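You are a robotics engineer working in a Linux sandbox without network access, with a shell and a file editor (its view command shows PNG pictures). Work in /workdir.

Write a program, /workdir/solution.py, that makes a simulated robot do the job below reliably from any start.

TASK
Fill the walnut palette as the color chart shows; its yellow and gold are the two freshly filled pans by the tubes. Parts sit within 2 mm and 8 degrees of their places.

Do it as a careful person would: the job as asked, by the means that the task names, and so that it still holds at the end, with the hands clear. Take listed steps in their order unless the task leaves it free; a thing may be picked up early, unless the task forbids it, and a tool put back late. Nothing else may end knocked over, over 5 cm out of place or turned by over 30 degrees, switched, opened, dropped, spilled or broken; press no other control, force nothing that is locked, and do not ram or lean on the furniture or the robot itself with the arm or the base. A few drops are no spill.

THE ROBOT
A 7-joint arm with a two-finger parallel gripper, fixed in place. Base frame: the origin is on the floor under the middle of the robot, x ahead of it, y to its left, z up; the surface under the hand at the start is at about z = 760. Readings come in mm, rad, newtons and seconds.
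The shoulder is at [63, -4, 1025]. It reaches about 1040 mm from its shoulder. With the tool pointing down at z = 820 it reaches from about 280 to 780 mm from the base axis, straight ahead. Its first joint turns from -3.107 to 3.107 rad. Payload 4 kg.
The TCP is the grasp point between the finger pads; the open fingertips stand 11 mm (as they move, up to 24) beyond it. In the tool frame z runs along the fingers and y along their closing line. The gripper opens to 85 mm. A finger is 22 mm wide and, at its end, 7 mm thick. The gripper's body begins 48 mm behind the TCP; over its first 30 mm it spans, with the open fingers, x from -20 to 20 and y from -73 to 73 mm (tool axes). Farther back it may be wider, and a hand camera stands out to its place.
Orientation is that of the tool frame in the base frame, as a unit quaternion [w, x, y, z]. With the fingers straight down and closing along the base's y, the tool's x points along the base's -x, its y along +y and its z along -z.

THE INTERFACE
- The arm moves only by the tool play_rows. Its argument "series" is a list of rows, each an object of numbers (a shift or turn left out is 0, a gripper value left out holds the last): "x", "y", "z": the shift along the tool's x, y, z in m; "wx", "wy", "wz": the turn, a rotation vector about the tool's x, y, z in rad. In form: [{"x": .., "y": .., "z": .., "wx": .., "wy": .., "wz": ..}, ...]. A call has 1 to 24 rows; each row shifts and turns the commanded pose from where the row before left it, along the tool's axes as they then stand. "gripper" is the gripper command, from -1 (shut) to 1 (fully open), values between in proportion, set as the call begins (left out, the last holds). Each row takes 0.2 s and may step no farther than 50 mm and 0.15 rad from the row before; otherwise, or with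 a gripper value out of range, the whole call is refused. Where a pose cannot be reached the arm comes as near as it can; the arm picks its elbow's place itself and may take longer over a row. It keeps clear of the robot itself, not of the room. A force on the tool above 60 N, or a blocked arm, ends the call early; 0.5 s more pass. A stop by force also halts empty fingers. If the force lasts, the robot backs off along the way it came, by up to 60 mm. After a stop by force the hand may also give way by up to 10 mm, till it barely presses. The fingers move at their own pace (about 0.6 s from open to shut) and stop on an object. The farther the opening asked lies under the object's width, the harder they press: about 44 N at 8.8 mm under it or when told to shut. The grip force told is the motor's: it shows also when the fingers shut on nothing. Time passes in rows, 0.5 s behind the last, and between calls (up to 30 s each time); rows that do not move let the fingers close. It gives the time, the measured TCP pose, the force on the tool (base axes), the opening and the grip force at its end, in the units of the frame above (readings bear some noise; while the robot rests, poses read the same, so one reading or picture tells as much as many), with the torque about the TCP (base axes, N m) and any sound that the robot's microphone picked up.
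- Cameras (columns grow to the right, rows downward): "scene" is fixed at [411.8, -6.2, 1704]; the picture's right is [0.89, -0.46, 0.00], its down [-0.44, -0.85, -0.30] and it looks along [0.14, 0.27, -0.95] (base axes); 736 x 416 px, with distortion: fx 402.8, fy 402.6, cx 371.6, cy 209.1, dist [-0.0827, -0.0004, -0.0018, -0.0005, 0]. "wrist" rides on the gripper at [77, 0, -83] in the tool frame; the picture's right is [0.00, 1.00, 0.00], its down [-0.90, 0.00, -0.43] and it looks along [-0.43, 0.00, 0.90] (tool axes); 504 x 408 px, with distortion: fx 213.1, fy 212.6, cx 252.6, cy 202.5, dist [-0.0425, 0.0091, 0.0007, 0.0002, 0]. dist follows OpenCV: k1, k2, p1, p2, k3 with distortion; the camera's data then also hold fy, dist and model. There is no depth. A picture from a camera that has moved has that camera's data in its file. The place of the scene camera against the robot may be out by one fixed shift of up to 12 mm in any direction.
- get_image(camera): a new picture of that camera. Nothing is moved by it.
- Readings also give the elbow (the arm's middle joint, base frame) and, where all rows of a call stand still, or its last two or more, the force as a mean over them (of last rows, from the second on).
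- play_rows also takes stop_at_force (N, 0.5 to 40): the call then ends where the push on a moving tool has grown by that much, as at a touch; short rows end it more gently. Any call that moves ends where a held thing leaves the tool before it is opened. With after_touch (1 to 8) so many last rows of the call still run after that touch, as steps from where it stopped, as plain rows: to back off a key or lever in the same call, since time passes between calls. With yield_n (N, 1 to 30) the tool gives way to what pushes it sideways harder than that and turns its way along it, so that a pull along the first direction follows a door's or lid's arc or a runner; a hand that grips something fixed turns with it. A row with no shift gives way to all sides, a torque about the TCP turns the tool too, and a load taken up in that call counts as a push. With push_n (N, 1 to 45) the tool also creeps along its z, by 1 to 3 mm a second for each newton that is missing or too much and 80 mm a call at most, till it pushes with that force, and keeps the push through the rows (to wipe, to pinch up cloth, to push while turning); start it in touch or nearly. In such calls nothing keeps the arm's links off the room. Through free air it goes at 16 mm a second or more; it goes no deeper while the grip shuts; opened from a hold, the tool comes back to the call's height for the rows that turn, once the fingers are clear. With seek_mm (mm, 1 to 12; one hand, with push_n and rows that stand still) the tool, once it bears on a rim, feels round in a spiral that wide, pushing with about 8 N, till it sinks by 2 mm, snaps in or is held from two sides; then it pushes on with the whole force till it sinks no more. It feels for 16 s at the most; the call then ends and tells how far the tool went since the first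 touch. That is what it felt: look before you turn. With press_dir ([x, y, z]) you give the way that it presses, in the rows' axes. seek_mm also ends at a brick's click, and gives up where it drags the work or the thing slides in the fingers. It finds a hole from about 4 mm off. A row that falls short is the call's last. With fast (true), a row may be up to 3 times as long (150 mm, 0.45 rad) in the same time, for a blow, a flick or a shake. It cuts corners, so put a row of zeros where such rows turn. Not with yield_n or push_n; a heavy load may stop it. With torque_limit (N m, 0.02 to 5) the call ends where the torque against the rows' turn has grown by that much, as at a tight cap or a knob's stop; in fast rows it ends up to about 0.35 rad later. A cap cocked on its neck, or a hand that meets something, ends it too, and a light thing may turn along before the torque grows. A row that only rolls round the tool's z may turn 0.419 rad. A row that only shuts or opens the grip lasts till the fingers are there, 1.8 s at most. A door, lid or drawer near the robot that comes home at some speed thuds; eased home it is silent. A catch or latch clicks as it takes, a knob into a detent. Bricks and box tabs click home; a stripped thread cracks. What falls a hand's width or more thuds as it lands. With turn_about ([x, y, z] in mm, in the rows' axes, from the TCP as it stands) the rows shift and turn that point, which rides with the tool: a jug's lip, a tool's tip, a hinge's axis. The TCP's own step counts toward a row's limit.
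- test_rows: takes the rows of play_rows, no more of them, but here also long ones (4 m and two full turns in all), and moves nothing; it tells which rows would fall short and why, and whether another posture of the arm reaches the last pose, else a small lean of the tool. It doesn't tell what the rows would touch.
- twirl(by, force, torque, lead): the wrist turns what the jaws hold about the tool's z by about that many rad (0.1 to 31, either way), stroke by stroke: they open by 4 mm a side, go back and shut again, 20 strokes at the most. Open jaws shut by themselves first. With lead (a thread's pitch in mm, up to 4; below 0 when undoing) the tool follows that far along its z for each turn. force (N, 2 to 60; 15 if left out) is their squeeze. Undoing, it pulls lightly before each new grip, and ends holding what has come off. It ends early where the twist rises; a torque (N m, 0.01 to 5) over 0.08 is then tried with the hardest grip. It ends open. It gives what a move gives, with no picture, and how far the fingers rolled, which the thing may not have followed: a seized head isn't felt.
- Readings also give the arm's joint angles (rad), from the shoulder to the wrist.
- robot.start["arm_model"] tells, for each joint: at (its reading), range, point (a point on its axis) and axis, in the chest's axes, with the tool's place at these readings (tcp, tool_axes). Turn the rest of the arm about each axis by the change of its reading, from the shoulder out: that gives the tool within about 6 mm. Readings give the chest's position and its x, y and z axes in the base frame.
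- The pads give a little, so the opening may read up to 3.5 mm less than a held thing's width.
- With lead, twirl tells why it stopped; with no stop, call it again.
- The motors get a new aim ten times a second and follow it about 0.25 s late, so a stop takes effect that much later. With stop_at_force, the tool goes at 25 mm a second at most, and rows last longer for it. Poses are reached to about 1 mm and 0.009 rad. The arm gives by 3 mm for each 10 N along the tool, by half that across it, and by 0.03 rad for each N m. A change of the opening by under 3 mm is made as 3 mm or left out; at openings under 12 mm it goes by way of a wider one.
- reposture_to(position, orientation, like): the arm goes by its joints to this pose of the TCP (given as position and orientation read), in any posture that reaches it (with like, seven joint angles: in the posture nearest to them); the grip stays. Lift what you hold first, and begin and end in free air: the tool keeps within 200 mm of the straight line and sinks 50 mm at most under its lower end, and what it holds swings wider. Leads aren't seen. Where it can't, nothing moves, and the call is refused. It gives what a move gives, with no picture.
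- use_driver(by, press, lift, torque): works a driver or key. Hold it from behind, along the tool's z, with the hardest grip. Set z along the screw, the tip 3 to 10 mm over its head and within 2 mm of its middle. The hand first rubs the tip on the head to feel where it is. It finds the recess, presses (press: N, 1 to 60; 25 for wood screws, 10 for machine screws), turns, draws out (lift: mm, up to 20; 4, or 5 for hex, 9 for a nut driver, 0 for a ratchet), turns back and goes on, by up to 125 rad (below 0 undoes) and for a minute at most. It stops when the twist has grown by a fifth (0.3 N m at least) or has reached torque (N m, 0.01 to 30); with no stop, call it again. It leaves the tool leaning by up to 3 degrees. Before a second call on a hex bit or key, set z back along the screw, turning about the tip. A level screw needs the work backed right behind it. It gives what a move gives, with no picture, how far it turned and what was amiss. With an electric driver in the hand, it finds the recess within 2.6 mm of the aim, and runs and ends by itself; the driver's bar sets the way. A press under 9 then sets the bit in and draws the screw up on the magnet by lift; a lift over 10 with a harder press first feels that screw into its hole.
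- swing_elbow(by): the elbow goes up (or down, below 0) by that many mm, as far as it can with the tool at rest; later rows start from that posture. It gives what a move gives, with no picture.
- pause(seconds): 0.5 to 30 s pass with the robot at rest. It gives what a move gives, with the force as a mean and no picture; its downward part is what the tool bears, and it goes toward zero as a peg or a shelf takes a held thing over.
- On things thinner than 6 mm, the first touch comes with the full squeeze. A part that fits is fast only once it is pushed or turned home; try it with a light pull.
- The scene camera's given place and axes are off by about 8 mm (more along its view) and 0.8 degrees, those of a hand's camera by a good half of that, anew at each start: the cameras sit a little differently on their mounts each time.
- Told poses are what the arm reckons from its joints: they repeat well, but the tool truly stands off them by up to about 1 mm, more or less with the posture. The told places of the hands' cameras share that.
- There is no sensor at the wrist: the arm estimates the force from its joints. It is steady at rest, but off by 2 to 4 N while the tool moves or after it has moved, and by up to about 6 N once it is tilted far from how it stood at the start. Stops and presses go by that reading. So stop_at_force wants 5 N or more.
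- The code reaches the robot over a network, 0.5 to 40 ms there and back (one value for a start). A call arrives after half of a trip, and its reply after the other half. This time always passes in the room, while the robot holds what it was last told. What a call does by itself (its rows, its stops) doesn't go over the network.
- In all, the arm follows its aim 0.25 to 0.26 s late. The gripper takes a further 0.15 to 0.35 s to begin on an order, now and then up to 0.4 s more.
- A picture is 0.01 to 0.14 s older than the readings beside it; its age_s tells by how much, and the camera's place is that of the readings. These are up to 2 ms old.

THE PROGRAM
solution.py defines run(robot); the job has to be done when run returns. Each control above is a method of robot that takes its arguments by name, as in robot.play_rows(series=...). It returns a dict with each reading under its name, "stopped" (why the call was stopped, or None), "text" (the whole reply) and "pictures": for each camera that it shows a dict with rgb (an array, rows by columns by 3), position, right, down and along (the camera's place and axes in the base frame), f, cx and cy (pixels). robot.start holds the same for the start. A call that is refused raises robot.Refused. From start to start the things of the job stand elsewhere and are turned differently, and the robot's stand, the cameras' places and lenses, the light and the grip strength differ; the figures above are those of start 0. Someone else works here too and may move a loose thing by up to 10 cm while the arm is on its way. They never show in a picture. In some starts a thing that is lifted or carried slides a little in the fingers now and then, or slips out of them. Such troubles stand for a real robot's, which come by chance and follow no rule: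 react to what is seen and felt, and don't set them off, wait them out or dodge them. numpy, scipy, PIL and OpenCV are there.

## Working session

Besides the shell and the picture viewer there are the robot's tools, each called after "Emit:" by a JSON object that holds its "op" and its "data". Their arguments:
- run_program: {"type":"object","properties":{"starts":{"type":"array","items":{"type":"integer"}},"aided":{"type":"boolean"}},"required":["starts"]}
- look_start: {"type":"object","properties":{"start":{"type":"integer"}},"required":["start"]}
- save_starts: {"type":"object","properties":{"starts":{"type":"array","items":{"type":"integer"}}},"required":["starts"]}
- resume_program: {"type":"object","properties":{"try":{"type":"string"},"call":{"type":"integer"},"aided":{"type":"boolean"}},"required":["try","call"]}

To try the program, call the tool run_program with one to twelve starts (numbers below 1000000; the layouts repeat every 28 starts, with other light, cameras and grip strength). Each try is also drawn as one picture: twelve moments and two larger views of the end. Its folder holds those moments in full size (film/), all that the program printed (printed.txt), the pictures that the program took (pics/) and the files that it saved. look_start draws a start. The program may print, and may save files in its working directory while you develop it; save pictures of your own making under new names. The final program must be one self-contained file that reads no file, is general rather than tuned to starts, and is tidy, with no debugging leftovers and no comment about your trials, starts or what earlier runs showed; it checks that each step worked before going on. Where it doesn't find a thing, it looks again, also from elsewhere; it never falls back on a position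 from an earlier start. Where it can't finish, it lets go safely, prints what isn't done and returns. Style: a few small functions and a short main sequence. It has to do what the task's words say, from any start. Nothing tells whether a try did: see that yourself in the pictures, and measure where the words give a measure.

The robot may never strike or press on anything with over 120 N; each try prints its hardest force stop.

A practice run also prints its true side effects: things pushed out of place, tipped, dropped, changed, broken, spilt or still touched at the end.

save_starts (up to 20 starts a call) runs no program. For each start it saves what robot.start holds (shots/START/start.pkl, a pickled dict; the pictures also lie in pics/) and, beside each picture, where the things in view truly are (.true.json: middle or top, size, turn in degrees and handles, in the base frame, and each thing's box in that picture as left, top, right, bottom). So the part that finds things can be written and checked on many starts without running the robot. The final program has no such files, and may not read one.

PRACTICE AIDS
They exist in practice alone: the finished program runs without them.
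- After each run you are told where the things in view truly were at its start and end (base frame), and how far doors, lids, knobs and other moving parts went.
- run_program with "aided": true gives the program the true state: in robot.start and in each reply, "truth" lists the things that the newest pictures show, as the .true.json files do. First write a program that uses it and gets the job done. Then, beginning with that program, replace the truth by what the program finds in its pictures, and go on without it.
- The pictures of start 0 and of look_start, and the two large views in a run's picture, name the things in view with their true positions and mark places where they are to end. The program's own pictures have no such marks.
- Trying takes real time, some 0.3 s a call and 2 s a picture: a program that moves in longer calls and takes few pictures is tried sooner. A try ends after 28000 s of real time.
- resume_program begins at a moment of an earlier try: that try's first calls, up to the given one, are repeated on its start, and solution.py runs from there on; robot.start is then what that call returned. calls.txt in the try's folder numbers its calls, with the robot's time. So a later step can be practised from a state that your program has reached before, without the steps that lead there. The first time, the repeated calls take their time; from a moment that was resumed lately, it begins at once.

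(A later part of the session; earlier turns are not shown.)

Emit:
{"op": "run_program", "data": {"starts": [0,25,28,30,31,32,33,34,35,36,37,38], "aided": true}}

```text
start 0: the program ran to its end; ended at 677 s after 498 calls; force stops 0; side effects: none; picture: runs/017_start0/film.png
truly, at the start (base frame, mm): arylide yellow deep half pan middle [545.0, 505.0, 765.0], turned 105.0 degrees; quinacridone gold half pan middle [515.0, 466.0, 765.0], turned 61.0 degrees; scarlet half pan middle [700.0, 229.0, 769.0], turned -119.0 degrees; rose half pan middle [335.0, 410.0, 771.0], turned 125.0 degrees; violet half pan middle [742.0, 139.0, 771.0], turned 20.0 degrees; cobalt half pan middle [583.0, 141.0, 771.0], turned 5.0 degrees; olive half pan middle [360.0, 530.0, 771.0], turned 64.0 degrees; slate half pan middle [348.0, 323.0, 771.0], turned 146.0 degrees; lemon whole pan middle [689.0, 84.0, 771.0], turned -77.0 degrees; orange whole pan middle [398.0, 476.0, 771.0], turned 42.0 degrees; crimson whole pan middle [611.0, 173.0, 771.0], turned 48.0 degrees; prussian whole pan middle [307.0, 474.0, 771.0], turned 38.0 degrees; turquoise whole pan middle [596.0, 94.0, 771.0], turned 37.0 degrees; emerald whole pan middle [303.0, 352.0, 771.0], turned -37.0 degrees; chestnut whole pan middle [430.0, 444.0, 771.0], turned 36.0 degrees; black whole pan middle [643.0, 141.0, 771.0], turned 54.0 degrees
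truly, at the end (base frame, mm): arylide yellow deep half pan middle [475.0, 407.0, 782.0], turned 45.0 degrees; quinacridone gold half pan middle [491.0, 392.0, 782.0], turned 46.0 degrees; scarlet half pan middle [507.0, 376.0, 782.0], turned -135.0 degrees; rose half pan middle [522.0, 360.0, 782.0], turned 45.0 degrees; violet half pan middle [538.0, 345.0, 782.0], turned 45.0 degrees; cobalt half pan middle [554.0, 329.0, 782.0], turned 45.0 degrees; olive half pan middle [569.0, 313.0, 782.0], turned -135.0 degrees; slate half pan middle [585.0, 298.0, 782.0], turned -135.0 degrees; lemon whole pan middle [447.0, 379.0, 782.0], turned -135.0 degrees; orange whole pan middle [463.0, 362.0, 782.0], turned -135.0 degrees; crimson whole pan middle [478.0, 347.0, 782.0], turned 45.0 degrees; prussian whole pan middle [494.0, 331.0, 782.0], turned -135.0 degrees; turquoise whole pan middle [510.0, 316.0, 782.0], turned 45.0 degrees; emerald whole pan middle [525.0, 301.0, 782.0], turned 45.0 degrees; chestnut whole pan middle [541.0, 286.0, 782.0], turned 45.0 degrees; black whole pan middle [556.0, 270.0, 782.0], turned -135.0 degrees
The palette is filled.

start 25: the program ran to its end; ended at 1051 s after 759 calls; force stops 0; side effects: none; picture: runs/017_start25/film.png
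truly, at the start (base frame, mm): arylide yellow deep half pan middle [538.0, 301.0, 765.0], turned -67.0 degrees; quinacridone gold half pan middle [477.0, 401.0, 765.0], turned 15.0 degrees; scarlet half pan middle [615.0, 163.0, 771.0], turned 142.0 degrees; rose half pan middle [282.0, 360.0, 771.0], turned 42.0 degrees; violet half pan middle [651.0, 34.0, 769.0], turned -120.0 degrees; cobalt half pan middle [457.0, 45.0, 771.0], turned -159.0 degrees; olive half pan middle [283.0, 411.0, 771.0], turned 136.0 degrees; slate half pan middle [266.0, 247.0, 771.0], turned 109.0 degrees; lemon whole pan middle [604.0, 38.0, 771.0], turned 48.0 degrees; orange whole pan middle [327.0, 405.0, 771.0], turned 42.0 degrees; crimson whole pan middle [540.0, 102.0, 771.0], turned 48.0 degrees; prussian whole pan middle [250.0, 392.0, 771.0], turned 38.0 degrees; turquoise whole pan middle [515.0, -29.0, 771.0], turned -102.0 degrees; emerald whole pan middle [199.0, 286.0, 771.0], turned 0.0 degrees; chestnut whole pan middle [359.0, 373.0, 771.0], turned 36.0 degrees; black whole pan middle [572.0, 70.0, 771.0], turned 54.0 degrees
truly, at the end (base frame, mm): arylide yellow deep half pan middle [405.0, 336.0, 782.0], turned -135.0 degrees; quinacridone gold half pan middle [420.0, 321.0, 782.0], turned -135.0 degrees; scarlet half pan middle [436.0, 306.0, 782.0], turned 45.0 degrees; rose half pan middle [451.0, 290.0, 782.0], turned -136.0 degrees; violet half pan middle [467.0, 275.0, 782.0], turned -135.0 degrees; cobalt half pan middle [484.0, 259.0, 782.0], turned 45.0 degrees; olive half pan middle [498.0, 243.0, 782.0], turned -135.0 degrees; slate half pan middle [514.0, 228.0, 782.0], turned 45.0 degrees; lemon whole pan middle [377.0, 308.0, 782.0], turned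 46.0 degrees; orange whole pan middle [392.0, 292.0, 782.0], turned -135.0 degrees; crimson whole pan middle [407.0, 277.0, 782.0], turned 45.0 degrees; prussian whole pan middle [424.0, 261.0, 782.0], turned 45.0 degrees; turquoise whole pan middle [438.0, 246.0, 782.0], turned -135.0 degrees; emerald whole pan middle [455.0, 229.0, 782.0], turned 45.0 degrees; chestnut whole pan middle [470.0, 214.0, 782.0], turned 44.0 degrees; black whole pan middle [485.0, 199.0, 782.0], turned -136.0 degrees
slate: a move fell short (stopped in row 17: the held thing left the tool; the commanded pose is now the measured one)
emerald: a move fell short (stopped in row 4: the held thing left the tool; the commanded pose is now the measured one)
Not done: yellow, rose

start 28: the program ran to its end; ended at 716 s after 539 calls; force stops 0; side effects: none; picture: runs/017_start28/film.png
truly, at the start (base frame, mm): arylide yellow deep half pan middle [545.0, 505.0, 765.0], turned 105.0 degrees; quinacridone gold half pan middle [515.0, 466.0, 765.0], turned 61.0 degrees; scarlet half pan middle [700.0, 229.0, 769.0], turned -119.0 degrees; rose half pan middle [335.0, 410.0, 771.0], turned 125.0 degrees; violet half pan middle [742.0, 139.0, 771.0], turned 20.0 degrees; cobalt half pan middle [583.0, 141.0, 771.0], turned 5.0 degrees; olive half pan middle [360.0, 530.0, 771.0], turned 64.0 degrees; slate half pan middle [348.0, 323.0, 771.0], turned 146.0 degrees; lemon whole pan middle [689.0, 84.0, 771.0], turned -77.0 degrees; orange whole pan middle [398.0, 476.0, 771.0], turned 42.0 degrees; crimson whole pan middle [611.0, 173.0, 771.0], turned 48.0 degrees; prussian whole pan middle [307.0, 474.0, 771.0], turned 38.0 degrees; turquoise whole pan middle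 [596.0, 94.0, 771.0], turned 37.0 degrees; emerald whole pan middle [303.0, 352.0, 771.0], turned -37.0 degrees; chestnut whole pan middle [430.0, 444.0, 771.0], turned 36.0 degrees; black whole pan middle [643.0, 141.0, 771.0], turned 54.0 degrees
truly, at the end (base frame, mm): arylide yellow deep half pan middle [475.0, 407.0, 782.0], turned 45.0 degrees; quinacridone gold half pan middle [492.0, 391.0, 782.0], turned 45.0 degrees; scarlet half pan middle [507.0, 376.0, 782.0], turned -135.0 degrees; rose half pan middle [523.0, 361.0, 782.0], turned 45.0 degrees; violet half pan middle [538.0, 345.0, 782.0], turned 45.0 degrees; cobalt half pan middle [554.0, 329.0, 782.0], turned 45.0 degrees; olive half pan middle [569.0, 313.0, 782.0], turned -135.0 degrees; slate half pan middle [585.0, 298.0, 782.0], turned -135.0 degrees; lemon whole pan middle [447.0, 379.0, 782.0], turned -135.0 degrees; orange whole pan middle [463.0, 362.0, 782.0], turned -135.0 degrees; crimson whole pan middle [478.0, 347.0, 782.0], turned 45.0 degrees; prussian whole pan middle [493.0, 332.0, 782.0], turned -135.0 degrees; turquoise whole pan middle [510.0, 316.0, 782.0], turned 45.0 degrees; emerald whole pan middle [525.0, 300.0, 782.0], turned 45.0 degrees; chestnut whole pan middle [540.0, 285.0, 782.0], turned 45.0 degrees; black whole pan middle [556.0, 269.0, 782.0], turned -135.0 degrees
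mint: the fingers did not close on it
Not done: yellow, rose, olive, slate

start 30: the program ran to its end; ended at 723 s after 553 calls; force stops 0; side effects: none; picture: runs/017_start30/film.png
truly, at the start (base frame, mm): arylide yellow deep half pan middle [486.0, 370.0, 765.0], turned 159.0 degrees; quinacridone gold half pan middle [592.0, 324.0, 765.0], turned 57.0 degrees; scarlet half pan middle [686.0, 107.0, 768.0], turned -58.0 degrees; rose half pan middle [364.0, 284.0, 771.0], turned 145.0 degrees; violet half pan middle [733.0, 6.0, 771.0], turned 170.0 degrees; cobalt half pan middle [528.0, -42.0, 771.0], turned 145.0 degrees; olive half pan middle [366.0, 366.0, 771.0], turned 54.0 degrees; slate half pan middle [306.0, 182.0, 771.0], turned -172.0 degrees; lemon whole pan middle [692.0, -50.0, 771.0], turned 90.0 degrees; orange whole pan middle [398.0, 335.0, 771.0], turned 42.0 degrees; crimson whole pan middle [611.0, 31.0, 771.0], turned 48.0 degrees; prussian whole pan middle [310.0, 357.0, 770.0], turned 32.0 degrees; turquoise whole pan middle [564.0, -71.0, 771.0], turned 107.0 degrees; emerald whole pan middle [306.0, 243.0, 771.0], turned 51.0 degrees; chestnut whole pan middle [430.0, 303.0, 771.0], turned 36.0 degrees; black whole pan middle [643.0, 0.0, 771.0], turned 54.0 degrees
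truly, at the end (base frame, mm): arylide yellow deep half pan middle [475.0, 265.0, 782.0], turned 45.0 degrees; quinacridone gold half pan middle [491.0, 250.0, 782.0], turned 45.0 degrees; scarlet half pan middle [507.0, 235.0, 782.0], turned -134.0 degrees; rose half pan middle [522.0, 219.0, 782.0], turned 45.0 degrees; violet half pan middle [537.0, 203.0, 782.0], turned 45.0 degrees; cobalt half pan middle [554.0, 188.0, 782.0], turned -135.0 degrees; olive half pan middle [569.0, 172.0, 782.0], turned -135.0 degrees; slate half pan middle [585.0, 156.0, 782.0], turned -135.0 degrees; lemon whole pan middle [447.0, 237.0, 782.0], turned 45.0 degrees; orange whole pan middle [463.0, 221.0, 782.0], turned -135.0 degrees; crimson whole pan middle [478.0, 206.0, 782.0], turned 45.0 degrees; prussian whole pan middle [494.0, 190.0, 782.0], turned -135.0 degrees; turquoise whole pan middle [509.0, 175.0, 782.0], turned 46.0 degrees; emerald whole pan middle [525.0, 160.0, 782.0], turned -135.0 degrees; chestnut whole pan middle [541.0, 143.0, 782.0], turned 45.0 degrees; black whole pan middle [556.0, 128.0, 782.0], turned -135.0 degrees
Not done: yellow

start 31: the program ran to its end; ended at 952 s after 714 calls; force stops 0; side effects: none; picture: runs/017_start31/film.png
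truly, at the start (base frame, mm): arylide yellow deep half pan middle [452.0, 498.0, 765.0], turned 89.0 degrees; quinacridone gold half pan middle [501.0, 424.0, 765.0], turned 13.0 degrees; scarlet half pan middle [550.0, 253.0, 771.0], turned 46.0 degrees; rose half pan middle [208.0, 434.0, 771.0], turned -150.0 degrees; violet half pan middle [618.0, 143.0, 769.0], turned -48.0 degrees; cobalt half pan middle [426.0, 158.0, 771.0], turned -124.0 degrees; olive half pan middle [215.0, 535.0, 771.0], turned -125.0 degrees; slate half pan middle [215.0, 333.0, 769.0], turned 52.0 degrees; lemon whole pan middle [571.0, 116.0, 771.0], turned 18.0 degrees; orange whole pan middle [271.0, 484.0, 771.0], turned 63.0 degrees; crimson whole pan middle [505.0, 208.0, 771.0], turned 48.0 degrees; prussian whole pan middle [167.0, 501.0, 769.0], turned 12.0 degrees; turquoise whole pan middle [507.0, 108.0, 771.0], turned -73.0 degrees; emerald whole pan middle [148.0, 406.0, 771.0], turned -24.0 degrees; chestnut whole pan middle [324.0, 480.0, 771.0], turned 36.0 degrees; black whole pan middle [537.0, 176.0, 771.0], turned 54.0 degrees
truly, at the end (base frame, mm): arylide yellow deep half pan middle [369.0, 442.0, 782.0], turned 46.0 degrees; quinacridone gold half pan middle [385.0, 427.0, 782.0], turned -133.0 degrees; scarlet half pan middle [401.0, 411.0, 782.0], turned 46.0 degrees; rose half pan middle [416.0, 396.0, 782.0], turned 46.0 degrees; violet half pan middle [432.0, 381.0, 782.0], turned 46.0 degrees; cobalt half pan middle [448.0, 365.0, 782.0], turned 45.0 degrees; olive half pan middle [462.0, 349.0, 782.0], turned -134.0 degrees; slate half pan middle [479.0, 334.0, 782.0], turned 46.0 degrees; lemon whole pan middle [341.0, 414.0, 782.0], turned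 45.0 degrees; orange whole pan middle [356.0, 398.0, 782.0], turned -135.0 degrees; crimson whole pan middle [372.0, 382.0, 782.0], turned 46.0 degrees; prussian whole pan middle [387.0, 367.0, 782.0], turned -134.0 degrees; turquoise whole pan middle [404.0, 351.0, 782.0], turned -134.0 degrees; emerald whole pan middle [419.0, 337.0, 782.0], turned 46.0 degrees; chestnut whole pan middle [435.0, 320.0, 782.0], turned 46.0 degrees; black whole pan middle [450.0, 305.0, 782.0], turned -134.0 degrees
slate: the fingers met something on their way down
slate: the fingers met something on their way down
slate: the fingers met something on their way down
slate: the fingers met something on their way down
slate: the fingers met something on their way down
slate: the fingers met something on their way down
Not done: yellow, rose

start 32: the program ran to its end; ended at 740 s after 557 calls; force stops 0; side effects: none; picture: runs/017_start32/film.png
truly, at the start (base frame, mm): arylide yellow deep half pan middle [571.0, 478.0, 765.0], turned 53.0 degrees; quinacridone gold half pan middle [658.0, 406.0, 765.0], turned -8.0 degrees; scarlet half pan middle [727.0, 218.0, 771.0], turned 46.0 degrees; rose half pan middle [389.0, 433.0, 771.0], turned 14.0 degrees; violet half pan middle [802.0, 197.0, 769.0], turned 48.0 degrees; cobalt half pan middle [629.0, 140.0, 771.0], turned 75.0 degrees; olive half pan middle [437.0, 508.0, 771.0], turned 54.0 degrees; slate half pan middle [389.0, 307.0, 771.0], turned 5.0 degrees; lemon whole pan middle [753.0, 82.0, 771.0], turned -147.0 degrees; orange whole pan middle [515.0, 490.0, 769.0], turned 166.0 degrees; crimson whole pan middle [682.0, 173.0, 771.0], turned 48.0 degrees; prussian whole pan middle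 [370.0, 486.0, 771.0], turned -51.0 degrees; turquoise whole pan middle [636.0, 71.0, 771.0], turned 22.0 degrees; emerald whole pan middle [397.0, 381.0, 771.0], turned -37.0 degrees; chestnut whole pan middle [490.0, 438.0, 771.0], turned 52.0 degrees; black whole pan middle [713.0, 141.0, 771.0], turned 54.0 degrees
truly, at the end (base frame, mm): arylide yellow deep half pan middle [546.0, 407.0, 782.0], turned 45.0 degrees; quinacridone gold half pan middle [561.0, 391.0, 782.0], turned -134.0 degrees; scarlet half pan middle [577.0, 376.0, 782.0], turned 46.0 degrees; rose half pan middle [593.0, 361.0, 782.0], turned -135.0 degrees; violet half pan middle [608.0, 345.0, 782.0], turned 46.0 degrees; cobalt half pan middle [624.0, 329.0, 782.0], turned -135.0 degrees; olive half pan middle [640.0, 313.0, 782.0], turned -134.0 degrees; slate half pan middle [655.0, 299.0, 782.0], turned 46.0 degrees; lemon whole pan middle [518.0, 379.0, 782.0], turned -133.0 degrees; orange whole pan middle [533.0, 363.0, 782.0], turned 46.0 degrees; crimson whole pan middle [549.0, 347.0, 782.0], turned 46.0 degrees; prussian whole pan middle [564.0, 332.0, 782.0], turned 46.0 degrees; turquoise whole pan middle [580.0, 316.0, 782.0], turned 46.0 degrees; emerald whole pan middle [595.0, 301.0, 782.0], turned 46.0 degrees; chestnut whole pan middle [612.0, 285.0, 782.0], turned -134.0 degrees; black whole pan middle [627.0, 270.0, 782.0], turned -134.0 degrees
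Not done: yellow, rose

start 33: the program ran to its end; ended at 743 s after 573 calls; force stops 0; side effects: none; picture: runs/017_start33/film.png
truly, at the start (base frame, mm): arylide yellow deep half pan middle [589.0, 452.0, 765.0], turned 13.0 degrees; quinacridone gold half pan middle [573.0, 397.0, 765.0], turned -107.0 degrees; scarlet half pan middle [752.0, 167.0, 771.0], turned -23.0 degrees; rose half pan middle [424.0, 360.0, 771.0], turned 42.0 degrees; violet half pan middle [800.0, 59.0, 771.0], turned -49.0 degrees; cobalt half pan middle [626.0, 42.0, 771.0], turned -144.0 degrees; olive half pan middle [437.0, 437.0, 771.0], turned 54.0 degrees; slate half pan middle [384.0, 268.0, 771.0], turned 116.0 degrees; lemon whole pan middle [745.0, 38.0, 771.0], turned 48.0 degrees; orange whole pan middle [469.0, 405.0, 771.0], turned 42.0 degrees; crimson whole pan middle [682.0, 102.0, 771.0], turned 48.0 degrees; prussian whole pan middle [370.0, 421.0, 769.0], turned 66.0 degrees; turquoise whole pan middle [667.0, 23.0, 771.0], turned 37.0 degrees; emerald whole pan middle [377.0, 313.0, 771.0], turned 51.0 degrees; chestnut whole pan middle [501.0, 373.0, 771.0], turned 36.0 degrees; black whole pan middle [713.0, 70.0, 771.0], turned 54.0 degrees
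truly, at the end (base frame, mm): arylide yellow deep half pan middle [544.0, 335.0, 782.0], turned -135.0 degrees; quinacridone gold half pan middle [561.0, 320.0, 782.0], turned -135.0 degrees; scarlet half pan middle [576.0, 305.0, 782.0], turned -135.0 degrees; rose half pan middle [591.0, 289.0, 782.0], turned -135.0 degrees; violet half pan middle [607.0, 274.0, 782.0], turned -135.0 degrees; cobalt half pan middle [623.0, 258.0, 782.0], turned 45.0 degrees; olive half pan middle [638.0, 243.0, 782.0], turned -135.0 degrees; slate half pan middle [654.0, 227.0, 782.0], turned -134.0 degrees; lemon whole pan middle [517.0, 308.0, 782.0], turned 45.0 degrees; orange whole pan middle [532.0, 291.0, 782.0], turned -135.0 degrees; crimson whole pan middle [548.0, 276.0, 782.0], turned 45.0 degrees; prussian whole pan middle [563.0, 261.0, 782.0], turned 45.0 degrees; turquoise whole pan middle [580.0, 245.0, 782.0], turned 45.0 degrees; emerald whole pan middle [595.0, 229.0, 782.0], turned -135.0 degrees; chestnut whole pan middle [610.0, 214.0, 782.0], turned 45.0 degrees; black whole pan middle [626.0, 199.0, 782.0], turned -135.0 degrees
Not done: yellow, scarlet, rose, slate, dish

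start 34: the program ran to its end; ended at 742 s after 571 calls; force stops 0; side effects: none; picture: runs/017_start34/film.png
truly, at the start (base frame, mm): arylide yellow deep half pan middle [596.0, 66.0, 765.0], turned -36.0 degrees; quinacridone gold half pan middle [598.0, 10.0, 765.0], turned 12.0 degrees; scarlet half pan middle [462.0, -222.0, 771.0], turned -170.0 degrees; rose half pan middle [429.0, 164.0, 771.0], turned 80.0 degrees; violet half pan middle [468.0, -300.0, 771.0], turned -2.0 degrees; cobalt half pan middle [338.0, -210.0, 771.0], turned -2.0 degrees; olive half pan middle [483.0, 236.0, 769.0], turned 143.0 degrees; slate half pan middle [338.0, 110.0, 771.0], turned 2.0 degrees; lemon whole pan middle [379.0, -307.0, 771.0], turned -138.0 degrees; orange whole pan middle [511.0, 174.0, 769.0], turned 24.0 degrees; crimson whole pan middle [404.0, -210.0, 771.0], turned 3.0 degrees; prussian whole pan middle [436.0, 239.0, 769.0], turned 38.0 degrees; turquoise whole pan middle [345.0, -244.0, 771.0], turned 18.0 degrees; emerald whole pan middle [300.0, 159.0, 771.0], turned 96.0 degrees; chestnut whole pan middle [468.0, 110.0, 771.0], turned -9.0 degrees; black whole pan middle [404.0, -255.0, 771.0], turned 9.0 degrees
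truly, at the end (base frame, mm): arylide yellow deep half pan middle [473.0, 51.0, 782.0], turned 179.0 degrees; quinacridone gold half pan middle [474.0, 29.0, 782.0], turned -180.0 degrees; scarlet half pan middle [473.0, 7.0, 782.0], turned 180.0 degrees; rose half pan middle [475.0, -15.0, 782.0], turned 0.0 degrees; violet half pan middle [474.0, -37.0, 782.0], turned 0.0 degrees; cobalt half pan middle [474.0, -60.0, 782.0], turned -180.0 degrees; olive half pan middle [474.0, -82.0, 782.0], turned 180.0 degrees; slate half pan middle [475.0, -103.0, 782.0], turned 0.0 degrees; lemon whole pan middle [434.0, 51.0, 782.0], turned -180.0 degrees; orange whole pan middle [434.0, 28.0, 782.0], turned -180.0 degrees; crimson whole pan middle [434.0, 7.0, 782.0], turned 0.0 degrees; prussian whole pan middle [434.0, -15.0, 782.0], turned 0.0 degrees; turquoise whole pan middle [434.0, -37.0, 782.0], turned 0.0 degrees; emerald whole pan middle [434.0, -60.0, 782.0], turned -180.0 degrees; chestnut whole pan middle [434.0, -81.0, 782.0], turned 1.0 degrees; black whole pan middle [434.0, -103.0, 782.0], turned -180.0 degrees
The palette is filled.

start 35: the program ran to its end; ended at 1346 s after 970 calls; force stops 0; side effects: none; picture: runs/017_start35/film.png
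truly, at the start (base frame, mm): arylide yellow deep half pan middle [576.0, -66.0, 765.0], turned -100.0 degrees; quinacridone gold half pan middle [533.0, -145.0, 765.0], turned 89.0 degrees; scarlet half pan middle [506.0, -360.0, 769.0], turned -66.0 degrees; rose half pan middle [403.0, 44.0, 771.0], turned 67.0 degrees; violet half pan middle [503.0, -487.0, 770.0], turned 142.0 degrees; cobalt half pan middle [301.0, -335.0, 771.0], turned 37.0 degrees; olive half pan middle [499.0, 88.0, 768.0], turned -178.0 degrees; slate half pan middle [359.0, -53.0, 771.0], turned 59.0 degrees; lemon whole pan middle [404.0, -450.0, 771.0], turned 3.0 degrees; orange whole pan middle [468.0, 5.0, 771.0], turned -3.0 degrees; crimson whole pan middle [404.0, -360.0, 771.0], turned 3.0 degrees; prussian whole pan middle [376.0, 89.0, 769.0], turned 59.0 degrees; turquoise whole pan middle [307.0, -424.0, 771.0], turned -13.0 degrees; emerald whole pan middle [338.0, 5.0, 771.0], turned 6.0 degrees; chestnut whole pan middle [468.0, -40.0, 771.0], turned -9.0 degrees; black whole pan middle [404.0, -405.0, 771.0], turned 9.0 degrees
truly, at the end (base frame, mm): arylide yellow deep half pan middle [474.0, -99.0, 782.0], turned 0.0 degrees; quinacridone gold half pan middle [395.0, 26.0, 774.0], turned 16.0 degrees; scarlet half pan middle [474.0, -143.0, 782.0], turned -180.0 degrees; rose half pan middle [474.0, -165.0, 782.0], turned 1.0 degrees; violet half pan middle [474.0, -187.0, 782.0], turned -179.0 degrees; cobalt half pan middle [474.0, -209.0, 782.0], turned -178.0 degrees; olive half pan middle [474.0, -230.0, 782.0], turned -179.0 degrees; slate half pan middle [474.0, -253.0, 782.0], turned -179.0 degrees; lemon whole pan middle [433.0, -98.0, 782.0],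 turned 1.0 degrees; orange whole pan middle [433.0, -121.0, 782.0], turned -179.0 degrees; crimson whole pan middle [433.0, -143.0, 782.0], turned 1.0 degrees; prussian whole pan middle [433.0, -165.0, 782.0], turned -179.0 degrees; turquoise whole pan middle [433.0, -187.0, 782.0], turned 1.0 degrees; emerald whole pan middle [433.0, -209.0, 782.0], turned -180.0 degrees; chestnut whole pan middle [434.0, -231.0, 782.0], turned 1.0 degrees; black whole pan middle [433.0, -253.0, 782.0], turned -179.0 degrees
yellow: it is not to be seen
gold: a move fell short (out of reach)
gold: a move fell short (out of reach)
gold: it does not go into its place
gold: it does not go into its place
Not done: gold, slate

start 36: the program ran to its end; ended at 727 s after 554 calls; force stops 0; side effects: none; picture: runs/017_start36/film.png
truly, at the start (base frame, mm): arylide yellow deep half pan middle [583.0, 405.0, 765.0], turned 45.0 degrees; quinacridone gold half pan middle [548.0, 476.0, 765.0], turned -15.0 degrees; scarlet half pan middle [656.0, 218.0, 771.0], turned 46.0 degrees; rose half pan middle [353.0, 431.0, 771.0], turned 42.0 degrees; violet half pan middle [696.0, 150.0, 771.0], turned -46.0 degrees; cobalt half pan middle [502.0, 108.0, 768.0], turned 157.0 degrees; olive half pan middle [366.0, 508.0, 771.0], turned 54.0 degrees; slate half pan middle [305.0, 320.0, 771.0], turned 68.0 degrees; lemon whole pan middle [684.0, 66.0, 769.0], turned -121.0 degrees; orange whole pan middle [398.0, 476.0, 771.0], turned 42.0 degrees; crimson whole pan middle [607.0, 188.0, 771.0], turned -132.0 degrees; prussian whole pan middle [315.0, 492.0, 771.0], turned -14.0 degrees; turquoise whole pan middle [596.0, 94.0, 771.0], turned 37.0 degrees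; emerald whole pan middle [255.0, 370.0, 771.0], turned -64.0 degrees; chestnut whole pan middle [430.0, 444.0, 771.0], turned 36.0 degrees; black whole pan middle [643.0, 141.0, 771.0], turned 54.0 degrees
truly, at the end (base frame, mm): arylide yellow deep half pan middle [475.0, 407.0, 782.0], turned 46.0 degrees; quinacridone gold half pan middle [491.0, 392.0, 782.0], turned -135.0 degrees; scarlet half pan middle [507.0, 376.0, 782.0], turned 46.0 degrees; rose half pan middle [522.0, 360.0, 782.0], turned -135.0 degrees; violet half pan middle [538.0, 345.0, 782.0], turned -135.0 degrees; cobalt half pan middle [553.0, 330.0, 782.0], turned -135.0 degrees; olive half pan middle [569.0, 314.0, 782.0], turned 45.0 degrees; slate half pan middle [584.0, 298.0, 782.0], turned -135.0 degrees; lemon whole pan middle [447.0, 379.0, 782.0], turned -136.0 degrees; orange whole pan middle [463.0, 363.0, 782.0], turned -135.0 degrees; crimson whole pan middle [478.0, 348.0, 782.0], turned -135.0 degrees; prussian whole pan middle [494.0, 332.0, 782.0], turned -134.0 degrees; turquoise whole pan middle [509.0, 316.0, 782.0], turned 45.0 degrees; emerald whole pan middle [525.0, 301.0, 782.0], turned -135.0 degrees; chestnut whole pan middle [540.0, 286.0, 782.0], turned 45.0 degrees; black whole pan middle [556.0, 270.0, 782.0], turned -135.0 degrees
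brush: the fingers did not close on it
Not done: yellow

start 37: the program ran to its end; ended at 1207 s after 976 calls; force stops 0; side effects: none; picture: runs/017_start37/film.png
truly, at the start (base frame, mm): arylide yellow deep half pan middle [455.0, 385.0, 765.0], turned 49.0 degrees; quinacridone gold half pan middle [354.0, 504.0, 765.0], turned 115.0 degrees; scarlet half pan middle [515.0, 218.0, 771.0], turned 46.0 degrees; rose half pan middle [211.0, 431.0, 771.0], turned 42.0 degrees; violet half pan middle [605.0, 165.0, 771.0], turned -171.0 degrees; cobalt half pan middle [423.0, 126.0, 771.0], turned 43.0 degrees; olive half pan middle [272.0, 522.0, 768.0], turned -33.0 degrees; slate half pan middle [200.0, 333.0, 771.0], turned 17.0 degrees; lemon whole pan middle [508.0, 69.0, 771.0], turned -111.0 degrees; orange whole pan middle [241.0, 460.0, 771.0], turned -134.0 degrees; crimson whole pan middle [469.0, 173.0, 771.0], turned 48.0 degrees; prussian whole pan middle [140.0, 454.0, 771.0], turned -165.0 degrees; turquoise whole pan middle [455.0, 94.0, 771.0], turned 37.0 degrees; emerald whole pan middle [143.0, 359.0, 771.0], turned -41.0 degrees; chestnut whole pan middle [288.0, 444.0, 771.0], turned 36.0 degrees; black whole pan middle [501.0, 141.0, 771.0], turned 54.0 degrees
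truly, at the end (base frame, mm): arylide yellow deep half pan middle [334.0, 408.0, 782.0], turned 45.0 degrees; quinacridone gold half pan middle [349.0, 392.0, 782.0], turned 45.0 degrees; scarlet half pan middle [365.0, 376.0, 782.0], turned 44.0 degrees; rose half pan middle [380.0, 360.0, 782.0], turned -135.0 degrees; violet half pan middle [396.0, 345.0, 782.0], turned 45.0 degrees; cobalt half pan middle [413.0, 330.0, 782.0], turned -136.0 degrees; olive half pan middle [428.0, 314.0, 782.0], turned 45.0 degrees; slate half pan middle [443.0, 298.0, 782.0], turned 45.0 degrees; lemon whole pan middle [306.0, 378.0, 782.0], turned -135.0 degrees; orange whole pan middle [321.0, 363.0, 782.0], turned 45.0 degrees; crimson whole pan middle [337.0, 347.0, 782.0], turned 44.0 degrees; prussian whole pan middle [352.0, 332.0, 782.0], turned 45.0 degrees; turquoise whole pan middle [368.0, 316.0, 782.0], turned 45.0 degrees; emerald whole pan middle [384.0, 302.0, 782.0], turned 45.0 degrees; chestnut whole pan middle [400.0, 286.0, 782.0], turned 45.0 degrees; black whole pan middle [415.0, 270.0, 782.0], turned -135.0 degrees
mint: it does not go into its place
brush: its outline is not clear
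brush: the fingers met something on their way down
brush: the fingers met something on their way down
brush: the fingers met something on their way down
brush: the fingers met something on their way down
brush: the fingers met something on their way down
brush: the fingers met something on their way down
brush: the fingers met something on their way down
brush: the fingers met something on their way down
brush: the fingers met something on their way down
brush: the fingers met something on their way down
brush: the fingers met something on their way down
brush: the fingers met something on their way down
brush: the fingers met something on their way down
brush: the fingers met something on their way down
brush: the fingers met something on their way down
brush: the fingers met something on their way down
brush: the fingers met something on their way down
brush: the fingers met something on their way down
brush: the fingers met something on their way down
brush: the fingers met something on their way down
brush: the fingers met something on their way down
brush: the fingers met something on their way down
brush: a move fell short (out of reach)
brush: the fingers met something on their way down
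brush: the fingers met something on their way down
Not done: yellow, brush

start 38: the program ran to its end; ended at 684 s after 536 calls; force stops 0; side effects: none; picture: runs/017_start38/film.png
truly, at the start (base frame, mm): arylide yellow deep half pan middle [586.0, 24.0, 765.0], turned 148.0 degrees; quinacridone gold half pan middle [570.0, -17.0, 765.0], turned 5.0 degrees; scarlet half pan middle [504.0, -278.0, 770.0], turned -113.0 degrees; rose half pan middle [404.0, 105.0, 771.0], turned -3.0 degrees; violet half pan middle [484.0, -375.0, 771.0], turned 117.0 degrees; cobalt half pan middle [339.0, -242.0, 771.0], turned -17.0 degrees; olive half pan middle [468.0, 150.0, 771.0], turned 9.0 degrees; slate half pan middle [338.0, 60.0, 771.0], turned 2.0 degrees; lemon whole pan middle [359.0, -370.0, 771.0], turned 69.0 degrees; orange whole pan middle [485.0, 115.0, 771.0], turned -1.0 degrees; crimson whole pan middle [404.0, -260.0, 771.0], turned 3.0 degrees; prussian whole pan middle [420.0, 151.0, 771.0], turned 41.0 degrees; turquoise whole pan middle [308.0, -347.0, 771.0], turned 22.0 degrees; emerald whole pan middle [287.0, 82.0, 770.0], turned 82.0 degrees; chestnut whole pan middle [468.0, 60.0, 771.0], turned -9.0 degrees; black whole pan middle [404.0, -305.0, 771.0], turned 9.0 degrees
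truly, at the end (base frame, mm): arylide yellow deep half pan middle [474.0, 1.0, 782.0], turned 1.0 degrees; quinacridone gold half pan middle [474.0, -21.0, 782.0], turned 2.0 degrees; scarlet half pan middle [474.0, -43.0, 782.0], turned -180.0 degrees; rose half pan middle [474.0, -66.0, 782.0], turned -180.0 degrees; violet half pan middle [474.0, -87.0, 782.0], turned 1.0 degrees; cobalt half pan middle [475.0, -109.0, 782.0], turned -179.0 degrees; olive half pan middle [475.0, -131.0, 782.0], turned 1.0 degrees; slate half pan middle [475.0, -153.0, 782.0], turned 1.0 degrees; lemon whole pan middle [434.0, 1.0, 782.0], turned 1.0 degrees; orange whole pan middle [434.0, -21.0, 782.0], turned -179.0 degrees; crimson whole pan middle [435.0, -43.0, 782.0], turned 0.0 degrees; prussian whole pan middle [434.0, -65.0, 782.0], turned 1.0 degrees; turquoise whole pan middle [434.0, -87.0, 782.0], turned 2.0 degrees; emerald whole pan middle [434.0, -109.0, 782.0], turned -178.0 degrees; chestnut whole pan middle [434.0, -131.0, 782.0], turned 1.0 degrees; black whole pan middle [434.0, -153.0, 782.0], turned -179.0 degrees
Not done: yellow
```

```bash
cd /workdir/runs; grep -n -E "seated" 017_start28/debug.txt | tail -75 | cut -c1-100 | awk '{printf "%s | ", $0; if (NR%2==0) print ""}'; echo; grep -n -E "seated" 017_start33/debug.txt | sed -n 21,55p | cut -c1-100 | awk '{printf "%s | ", $0; if (NR%2==0) print ""}'
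```

```text
153:[370 p80] seated prussian [-0.7 -0.1  0.2] 1.0 36 | 162:[391 p84] seated turquoise [0.2 0.  0.2] 1.0 36 | 
171:[411 p88] seated emerald [ 0.1 -0.3  0.4] 1.0 36 | 180:[431 p92] seated chestnut [-0.4 -0.2  0.4] 1.0 36 | 
189:[453 p96] seated black [ 0.4 -0.5  0.2] 1.0 36 | 198:[474 p100] seated brush [-0.4  0.3  0.6] 1.0 32 | 
207:[494 p104] seated dish [ 0.2 -0.1  1. ] 1.0 40 | 210:[498 p106] seated scarlet [-0.7  1.   1.9] 1.0 24 | 
211:[498 p106] seated gold [-0.   0.7  0.9] 1.0 24 | 212:[498 p106] seated yellow [-0.8  0.8  3.3] 1.0 24 | 
213:[498 p106] seated lemon [-0.6  0.9  0.8] 1.0 36 | 214:[498 p106] seated orange [0.3 0.7 0.8] 1.0 36 | 
215:[498 p106] seated crimson [-0.1  0.1 -0.1] 1.0 36 | 217:[500 p107] seated rose [-0.4  1.   2.5] 1.0 24 | 
218:[500 p107] seated cobalt [-0.8  0.8  2. ] 1.0 24 | 219:[500 p107] seated violet [-0.8  0.5  1.8] 1.0 24 | 
220:[500 p107] seated yellow [0.6 0.6 3.7] 1.0 24 | 221:[500 p107] seated prussian [-0.6  0.2  0.9] 1.0 36 | 
222:[500 p107] seated turquoise [0.2 0.3 1. ] 1.0 36 | 223:[500 p107] seated emerald [-0.  -0.3  0.1] 1.0 36 | 
224:[500 p107] seated brush [ 0.  -0.2  0.3] 1.0 20 | 226:[502 p108] seated buff [-0.7  0.7  0.1] 1.0 9 | 
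227:[502 p108] seated rose [0.8 1.2 3.1] 1.0 24 | 228:[502 p108] seated slate [-0.4  0.5  1.5] 1.0 24 | 
229:[502 p108] seated olive [-0.   0.3  1.8] 1.0 24 | 230:[502 p108] seated chestnut [-0.5  0.   0. ] 1.0 36 | 
231:[502 p108] seated black [ 0.2 -0.2 -0. ] 1.0 36 | 233:[504 p109] seated mint [0.3 0.6 1.4] 1.0 24 | 
234:[504 p109] seated dish [0.4 0.3 1.1] 1.0 40 | 241:[516 p115] seated scarlet [-0.6  1.   1.7] 1.0 24 | 
242:[516 p115] seated gold [-0.5  0.9  2.2] 1.0 24 | 243:[516 p115] seated lemon [-0.8  1.1  1.5] 1.0 36 | 
244:[516 p115] seated orange [0.5 0.2 0.2] 1.0 36 | 245:[516 p115] seated crimson [-0.4  0.4  0.5] 1.0 36 | 
246:[516 p115] seated yellow [-0.9  0.7  3.6] 1.0 24 | 248:[518 p116] seated cobalt [-1.   1.   2.3] 1.0 24 | 
249:[518 p116] seated violet [-0.7  0.6  1.1] 1.0 24 | 250:[518 p116] seated prussian [-0.5 -0.   0.3] 1.0 36 | 
251:[518 p116] seated turquoise [0.3 0.3 0.4] 1.0 36 | 252:[518 p116] seated emerald [ 0.  -0.2 -0.1] 1.0 36 | 
253:[518 p116] seated brush [0.  0.1 0.3] 1.0 20 | 254:[518 p116] seated yellow [0.8 0.7 4. ] 1.0 24 | 
255:[518 p116] seated rose [-0.5  1.   2.5] 1.0 24 | 257:[520 p117] seated buff [-0.7  0.8  0.1] 1.0 9 | 
258:[520 p117] seated slate [-0.8  0.7  2.5] 1.0 24 | 259:[520 p117] seated olive [-0.1  0.4  2. ] 1.0 24 | 
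260:[520 p117] seated chestnut [-0.6  0.1 -0.1] 1.0 36 | 261:[520 p117] seated black [ 0.2 -0.   0.1] 1.0 36 | 
263:[522 p118] seated mint [0.3 1.  1.9] 1.0 24 | 264:[522 p118] seated dish [0.4 0.5 1.2] 1.0 40 | 
269:[531 p122] seated scarlet [-0.9  1.1  2.2] 1.0 24 | 270:[531 p122] seated gold [-0.4  0.8  1.6] 1.0 24 | 
271:[531 p122] seated lemon [-0.9  1.   1.4] 1.0 36 | 272:[531 p122] seated orange [0.2 0.5 0.9] 1.0 36 | 
273:[531 p122] seated crimson [-0.3  0.1  0.1] 1.0 36 | 274:[531 p122] seated yellow [-1.   0.7  3.1] 1.0 24 | 
276:[533 p123] seated cobalt [-1.1  1.1  2.7] 1.0 24 | 277:[533 p123] seated violet [-0.9  0.7  2.1] 1.0 24 | 
278:[533 p123] seated prussian [-0.6  0.1  0.7] 1.0 36 | 279:[533 p123] seated turquoise [0.3 0.1 0.5] 1.0 36 | 
280:[533 p123] seated emerald [-0.5  0.4  1.2] 1.0 36 | 281:[533 p123] seated brush [0.  0.2 0.3] 1.0 20 | 
282:[533 p123] seated rose [-0.6  1.1  2.9] 1.0 24 | 283:[533 p123] seated yellow [0.6 0.6 3.8] 1.0 24 | 
285:[535 p124] seated buff [-0.7  0.9  0.2] 1.0 9 | 286:[535 p124] seated cobalt [-0.3  1.1  2.4] 1.0 24 | 
287:[535 p124] seated slate [-0.9  0.8  2.8] 1.0 24 | 288:[535 p124] seated olive [-0.3  0.6  2.7] 1.0 24 | 
289:[535 p124] seated chestnut [-0.7  0.2 -0. ] 1.0 36 | 290:[535 p124] seated black [-0.1  0.1  0.5] 1.0 36 | 
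291:[535 p124] seated rose [0.4 1.2 2.9] 1.0 24 | 293:[537 p125] seated mint [0.  1.4 2.3] 1.0 24 | 
294:[537 p125] seated slate [0.2 0.9 2.5] 1.0 24 | 295:[537 p125] seated olive [0.7 0.6 2.6] 1.0 24 | 
296:[537 p125] seated dish [0.1 0.7 1.4] 1.0 40 | 
218:[521 p115] seated scarlet [-1.1  0.8  2.8] 1.0 24 | 219:[521 p115] seated gold [-0.3  1.2  2.5] 1.0 24 | 
220:[521 p115] seated yellow [-0.6 -0.1  2.1] 1.0 24 | 221:[521 p115] seated lemon [-0.5  1.4  1.4] 1.0 36 | 
222:[521 p115] seated orange [-0.5  0.   0.9] 1.0 36 | 223:[521 p115] seated crimson [-0.1  0.3  0.8] 1.0 36 | 
225:[523 p116] seated rose [-0.5  0.5  4. ] 1.0 24 | 226:[523 p116] seated cobalt [-0.8  0.1  3. ] 1.0 24 | 
227:[523 p116] seated scarlet [-0.2  0.7  2.8] 1.0 24 | 228:[523 p116] seated violet [-0.5  0.7  1.7] 1.0 24 | 
229:[523 p116] seated prussian [-0.4  0.4  1. ] 1.0 36 | 230:[523 p116] seated turquoise [0.1 1.3 1.7] 1.0 36 | 
231:[523 p116] seated emerald [ 0.3 -0.2  1.2] 1.0 36 | 232:[523 p116] seated brush [-0.  -0.8  0.3] 1.0 20 | 
234:[525 p117] seated rose [0.4 0.4 3.1] 1.0 24 | 235:[525 p117] seated buff [ 0.1 -0.1  0.3] 1.0 11 | 
236:[525 p117] seated cobalt [-0.2 -0.1  2.5] 1.0 24 | 237:[525 p117] seated olive [-0.5 -0.2  2.2] 1.0 24 | 
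238:[525 p117] seated slate [-0.4  0.   3.6] 1.0 24 | 239:[525 p117] seated chestnut [-0.5 -0.6  0.3] 1.0 36 | 
240:[525 p117] seated black [-0.4 -0.5  0.9] 1.0 36 | 242:[527 p118] seated mint [0.1 1.3 2. ] 1.0 24 | 
243:[527 p118] seated slate [0.4 0.1 2.4] 1.0 24 | 244:[527 p118] seated dish [0.3 1.3 2.9] 1.0 40 | 
253:[543 p126] seated gold [-0.5  1.2  2. ] 1.0 24 | 254:[543 p126] seated yellow [-0.7  0.2  2.3] 1.0 24 | 
255:[543 p126] seated lemon [-0.6  1.3  0.8] 1.0 36 | 256:[543 p126] seated orange [-0.7  0.2  1.1] 1.0 36 | 
257:[543 p126] seated crimson [-0.4  0.6  0.8] 1.0 36 | 258:[543 p126] seated scarlet [-1.3  1.   2.8] 1.0 24 | 
260:[545 p127] seated cobalt [-0.8  0.2  2.6] 1.0 24 | 261:[545 p127] seated violet [-0.8  0.9  2.6] 1.0 24 | 
262:[545 p127] seated prussian [-0.4  0.3  0.2] 1.0 36 | 263:[545 p127] seated turquoise [0.2 1.1 0.9] 1.0 36 | 
264:[545 p127] seated emerald [ 0.1 -0.   1.2] 1.0 36 | 
```

```bash
cd /workdir/runs; grep -n -E "yellow|gold|TROUBLE|MOVED|!!|SOUND|down|spare|face|Fallen" 017_start35/debug.txt | cut -c1-200 | head -120
```

```text
13:[39 p15]   MOVED rose half pan [403.  44. 771.] [455.  55. 771.] 0
14:[40 p16]   MOVED rose half pan [455.  55. 771.] [461.  57. 771.] 0
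56:[135 p35] spare 29.0 183.0 12.0
57:[137 p35] down 1.3 [ 447.8 -382.1  771.3] [-1.3  0.8 -0.6  1.7  0.4  0.5  0.5]
80:[192 p46] spare 47.5907 -182.0 -32.0
81:[194 p46] down 1.2 [402.7 -17.8 771.3] [-0.   0.5  0.   2.5  0.6 -0.1 -0.5]
95:[230 p53] spare 29.0 183.0 12.0
96:[232 p53] down 1.8 [ 448.  -382.   777.2] [-1.3  0.9 -0.7  1.7  0.5  0.6  0.5]
106:[257 p58] sight yellow ('yellow', (1.0), array([0., 4.]))
107:[259 p59] measure yellow [574.9 -66.  770.6] 3.7 1.0 48
108:[259 p59] grip yellow 3.1 [ 0.  -0.  -4.3] True 0 0
111:[267 p60] drift yellow 1.02 0.17 6 true [[1.5, -0.1, -1.4, 1]]
112:[270 p60] insert yellow [ 0.2  0.1 -0.5] 0.4 [0. 2. 2.]
114:[275 p61] seated yellow [ 1.7 -0.3  2. ] 1.0 24
115:[277 p62] sight gold ('gold', (0.8), array([-2.,  2.]))
116:[279 p63] measure gold [ 533.1 -144.6  771.7] 1.0 0.9 48
117:[279 p63] grip gold 3.1 [ 0.   0.  -4.3] True 1 0
120:[287 p64] drift gold -0.36 0.17 6 true [[0.5, 0.2, -0.8, 1]]
121:[291 p64] insert gold [-0.6  0.1 -1. ] 0.3 [0. 0. 3.]
122:[292 p64]   MOVED arylide yellow deep half pan [473. -99. 782.] [ 476. -100.  787.] 166
124:[296 p65] seated gold [ 0.4  1.  -0.2] 0.5 24
125:[298 p66] sight gold None
134:[322 p78] sight gold (Fallen(pan=(16.0, 19.0, 10.0), posture='face'), (6.4), array([ 2., -1.]))
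135:[324 p79] measure Fallen(pan=(16.0, 19.0, 10.0), posture='face') [ 524.4 -196.   771.1] 49.3 1.0 52
136:[324 p79] grip Fallen(pan=(16.0, 19.0, 10.0), posture='face') 1.6 [ 0.  -0.  -4.2] False 12 0
138:[332 p80] spare 46.74109 -175.0 -31.0
139:[334 p80] down 0.4 [404.1 -23.8 773. ] [-0.4  0.6 -0.5  2.2  0.5  0.5 -0.4]
140:[339 p81] sight gold (Fallen(pan=(16.0, 19.0, 10.0), posture='end'), (5.3), array([-1., -0.]))
141:[341 p82] measure Fallen(pan=(16.0, 19.0, 10.0), posture='end') [403.3 -23.5 785.6] 3.8 1.0 40
142:[341 p82] face [0.31 0.23 0.22] True
143:[341 p82] grip Fallen(pan=(16.0, 19.0, 10.0), posture='end') 0.0 [ 4.  0. -7.] True 4 0
145:[349 p83] spare 46.362793 -177.0 -31.0
146:[351 p83] down 0.6 [404.5 -22.2 781.3] [ 0.9  0.9  0.3  2.1  0.9  0.8 -2.9]
147:[356 p84] sight gold ('gold', (1.7), array([ 2., -1.]))
148:[358 p85] measure gold [403.9 -15.1 776.4] 1.7 1.0 48
149:[358 p85] grip gold 0.0 [ 0.  -0.  -4.3] True 0 0
152:[366 p86] drift gold -0.56 0.17 6 true [[0.2, -0.0, -1.0, 0]]
153:[369 p86] insert gold [-0.5  0.1 -0.4] 0.1 [ 0. -0.  1.]
155:[374 p87] seated gold [ 0.2 -0.   0.2] 1.0 24
187:[448 p102] spare 52.0 -204.0 -25.0
188:[451 p102] down 1.5 [410.3   5.  771.4] [-0.2  0.5 -0.2  2.4  0.8  0.1 -0.8]
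255:[606 p132] seated yellow [-1.   2.3 13.4] 0.79 24
256:[606 p132] seated gold [-0.5  0.4  2.3] 1.0 24
264:[608 p133] seated yellow [4.3 2.3 9.5] 0.83 24
280:[614 p136] sight yellow (Fallen(pan=(16.0, 19.0, 10.0), posture='face'), (5.7), array([ 1., -2.]))
281:[616 p137] measure Fallen(pan=(16.0, 19.0, 10.0), posture='face') [ 473.4 -100.4  793.1] 8.9 1.0 52
282:[616 p137] grip Fallen(pan=(16.0, 19.0, 10.0), posture='face') 0.0 [ 4.   0.  -4.2] True 9 24
284:[624 p138] spare 55.0 -201.0 -14.0
285:[626 p138]   MOVED quinacridone gold half pan [423.  -4. 803.] [425.  -4. 793.] 80
286:[626 p138] down 0.1 [420.4   2.8 779.9] [ 0.8  0.9  0.1  2.   0.9  1.  -2.9]
287:[627 p138]   MOVED quinacridone gold half pan [425.  -4. 793.] [431. -16. 771.] 0
288:[631 p139] sight yellow None
296:[679 p163] seated gold [-4.2  3.   5.2] 1.0 24
304:[681 p164] seated gold [ 3.8  2.7 13.1] 1.0 24
318:[687 p167] sight gold (Fallen(pan=(16.0, 19.0, 10.0), posture='face'), (7.9), array([ 1., 26.]))
319:[690 p168] sight gold ('gold', (1.0), array([-43.,  79.]))
320:[692 p169] sight gold ('gold', (1.0), array([ 1., -1.]))
321:[694 p170] measure gold [430.7 -15.5 776.9] 1.6 1.0 48
322:[694 p170] grip gold 3.1 [ 0.   0.  -4.3] True 2 0
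325:[702 p171] drift gold -0.25 1.0 6 true [[1.1, 0.5, -1.1, 2]]
326:[703 p171] TROUBLE gold a move fell short (out of reach)
327:[707 p172] spare 58.0 -198.0 -17.0
328:[709 p172] down 0.5 [416.4  -2.2 772.4] [-0.5  0.6 -0.6  2.1  0.7  0.6 -0.7]
330:[716 p174] sight gold (Fallen(pan=(16.0, 19.0, 10.0), posture='side'), (5.3), array([11.,  0.]))
331:[718 p175] measure Fallen(pan=(16.0, 19.0, 10.0), posture='side') [427.6  -2.  781.3] 2.6 0.98 44
332:[718 p175] face [0.25 0.17 0.17] True
333:[718 p175] grip Fallen(pan=(16.0, 19.0, 10.0), posture='side') 0.0 [ 4.  0. -7.] True 8 0
335:[726 p176] spare 59.0 -197.0 -18.0
336:[728 p176] down 0.0 [416.2  -2.2 777.8] [ 0.7  0.9  0.   2.1  1.   1.  -3. ]
337:[733 p177] sight gold ('gold', (1.4), array([ 1., -2.]))
338:[735 p178] measure gold [415.5   3.5 777.7] 2.9 1.0 48
339:[735 p178] grip gold 3.1 [-0.   0.  -4.3] True 3 0
342:[743 p179] drift gold 0.03 0.67 6 true [[1.2, 0.8, -0.8, 0]]
343:[744 p179] TROUBLE gold a move fell short (out of reach)
344:[748 p180] spare 59.0 -187.0 -19.0
345:[750 p180] down 0.4 [415.4 -12.5 771.3] [-0.6  0.7 -0.7  2.1  0.8  0.6 -0.8]
347:[757 p182] sight gold ('gold', (0.6), array([-1.,  0.]))
348:[759 p183] measure gold [414.4 -12.3 776.5] 1.4 1.0 48
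349:[759 p183] grip gold 0.0 [-2.   0.  -4.3] True 3 0
352:[767 p184] drift gold 0.5 0.5 6 true [[1.1, 0.5, -0.3, 0]]
353:[771 p184] insert gold [ -0.4  -0.1 -11.6] 10.6 [0. 1. 2.]
355:[774 p185] drift gold -2.3 0.5 6 true [[1.5, 0.3, 1.8, 13]]
356:[778 p185] insert gold [ -1.1   0.1 -11.4] 10.4 [1. 0. 2.]
357:[779 p185] TROUBLE gold it does not go into its place
358:[783 p186] spare 60.0 -196.0 -19.0
359:[785 p186] down 0.2 [415.4  -4.2 772.2] [-0.5  0.7 -0.7  2.1  0.8  0.6 -0.8]
361:[792 p188] sight gold (Fallen(pan=(16.0, 19.0, 10.0), posture='face'), (5.4), array([-32.,  -1.]))
362:[794 p189] sight gold (Fallen(pan=(16.0, 19.0, 10.0), posture='face'), (5.4), array([-0.,  0.]))
363:[796 p190] measure Fallen(pan=(16.0, 19.0, 10.0), posture='face') [383.3  -5.5 774.1] 10.6 0.98 52
364:[796 p190] grip Fallen(pan=(16.0, 19.0, 10.0), posture='face') 0.0 [ 4.   0.  -4.2] True 4 24
366:[805 p191] spare 41.0 -215.0 0.0
367:[807 p191] down 1.1 [433.7  15.6 781. ] [ 0.7  0.9 -0.1  2.   1.   1.1 -3. ]
368:[812 p192] sight gold (Fallen(pan=(16.0, 19.0, 10.0), posture='side'), (5.1), array([-1.,  3.]))
369:[815 p193] measure Fallen(pan=(16.0, 19.0, 10.0), posture='side') [432.   21.1 782.9] 5.3 1.0 44
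370:[815 p193] face [0.96 0.92 0.92] False
371:[815 p193] grip Fallen(pan=(16.0, 19.0, 10.0), posture='side') 0.0 [ 4.  0. -7.] True 7 0
373:[824 p194] spare 41.54419 -214.0 -1.0
374:[826 p194] down 0.5 [432.6  14.5 778.6] [ 0.6  1.  -0.3  2.   1.1  1.2 -3. ]
375:[831 p195] sight gold ('gold', (1.4), array([-1.,  7.]))
376:[833 p196] measure gold [428.6  29.4 777. ] 2.8 1.0 48
377:[833 p196] grip gold 3.1 [-0.  -0.  -4.3] True 3 0
380:[841 p197] drift gold -0.26 0.67 6 true [[1.0, 0.8, -0.4, 0]]
381:[845 p197] insert gold [  0.1  -0.5 -10.3] 10.1 [-0. -0. -0.]
383:[848 p198] drift gold -2.37 0.5 6 true [[0.6, 0.6, 1.2, 12]]
384:[852 p198] insert gold [ -0.5   0.2 -10.6] 10.3 [-0.  0.  2.]
385:[853 p198] TROUBLE gold it does not go into its place
386:[857 p199] spare 46.73799 -209.0 -6.0
387:[859 p199] down 0.6 [427.3   8.9 771.9] [-0.6  0.8 -1.   2.1  1.   0.8 -1. ]
389:[866 p201] sight gold (Fallen(pan=(16.0, 19.0, 10.0), posture='face'), (5.2), array([-26.,   3.]))
390:[868 p202] sight gold (Fallen(pan=(16.0, 19.0, 10.0), posture='face'), (5.2), array([-0., -0.]))
391:[870 p203] measure Fallen(pan=(16.0, 19.0, 10.0), posture='face') [401.   11.8 776.6] 6.8 1.0 52
392:[870 p203] grip Fallen(pan=(16.0, 19.0, 10.0), posture='face') 0.0 [ 4.   0.  -4.2] True 5 24
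394:[878 p204] spare 47.0 -209.0 -6.0
395:[880 p204]   MOVED quinacridone gold half pan [429.  10. 784.] [429.  11. 775.] 101
396:[880 p204] down 0.9 [428.1  10.5 779.9] [ 0.5  1.  -0.3  2.   1.1  1.3 -3.1]
397:[881 p204]   MOVED quinacridone gold half pan [429.  11. 775.] [433.  -2. 771.] 180
398:[885 p205] sight gold (Fallen(pan=(16.0, 19.0, 10.0), posture='face'), (5.1), array([  5., -17.]))
399:[887 p206] measure Fallen(pan=(16.0, 19.0, 10.0), posture='face') [431.9  -1.6 776.4] 4.5 1.0 52
400:[887 p206] grip Fallen(pan=(16.0, 19.0, 10.0), posture='face') 0.0 [ 4.  -0.  -4.2] True 6 24
402:[895 p207] spare 34.968994 -221.0 -39.0
```

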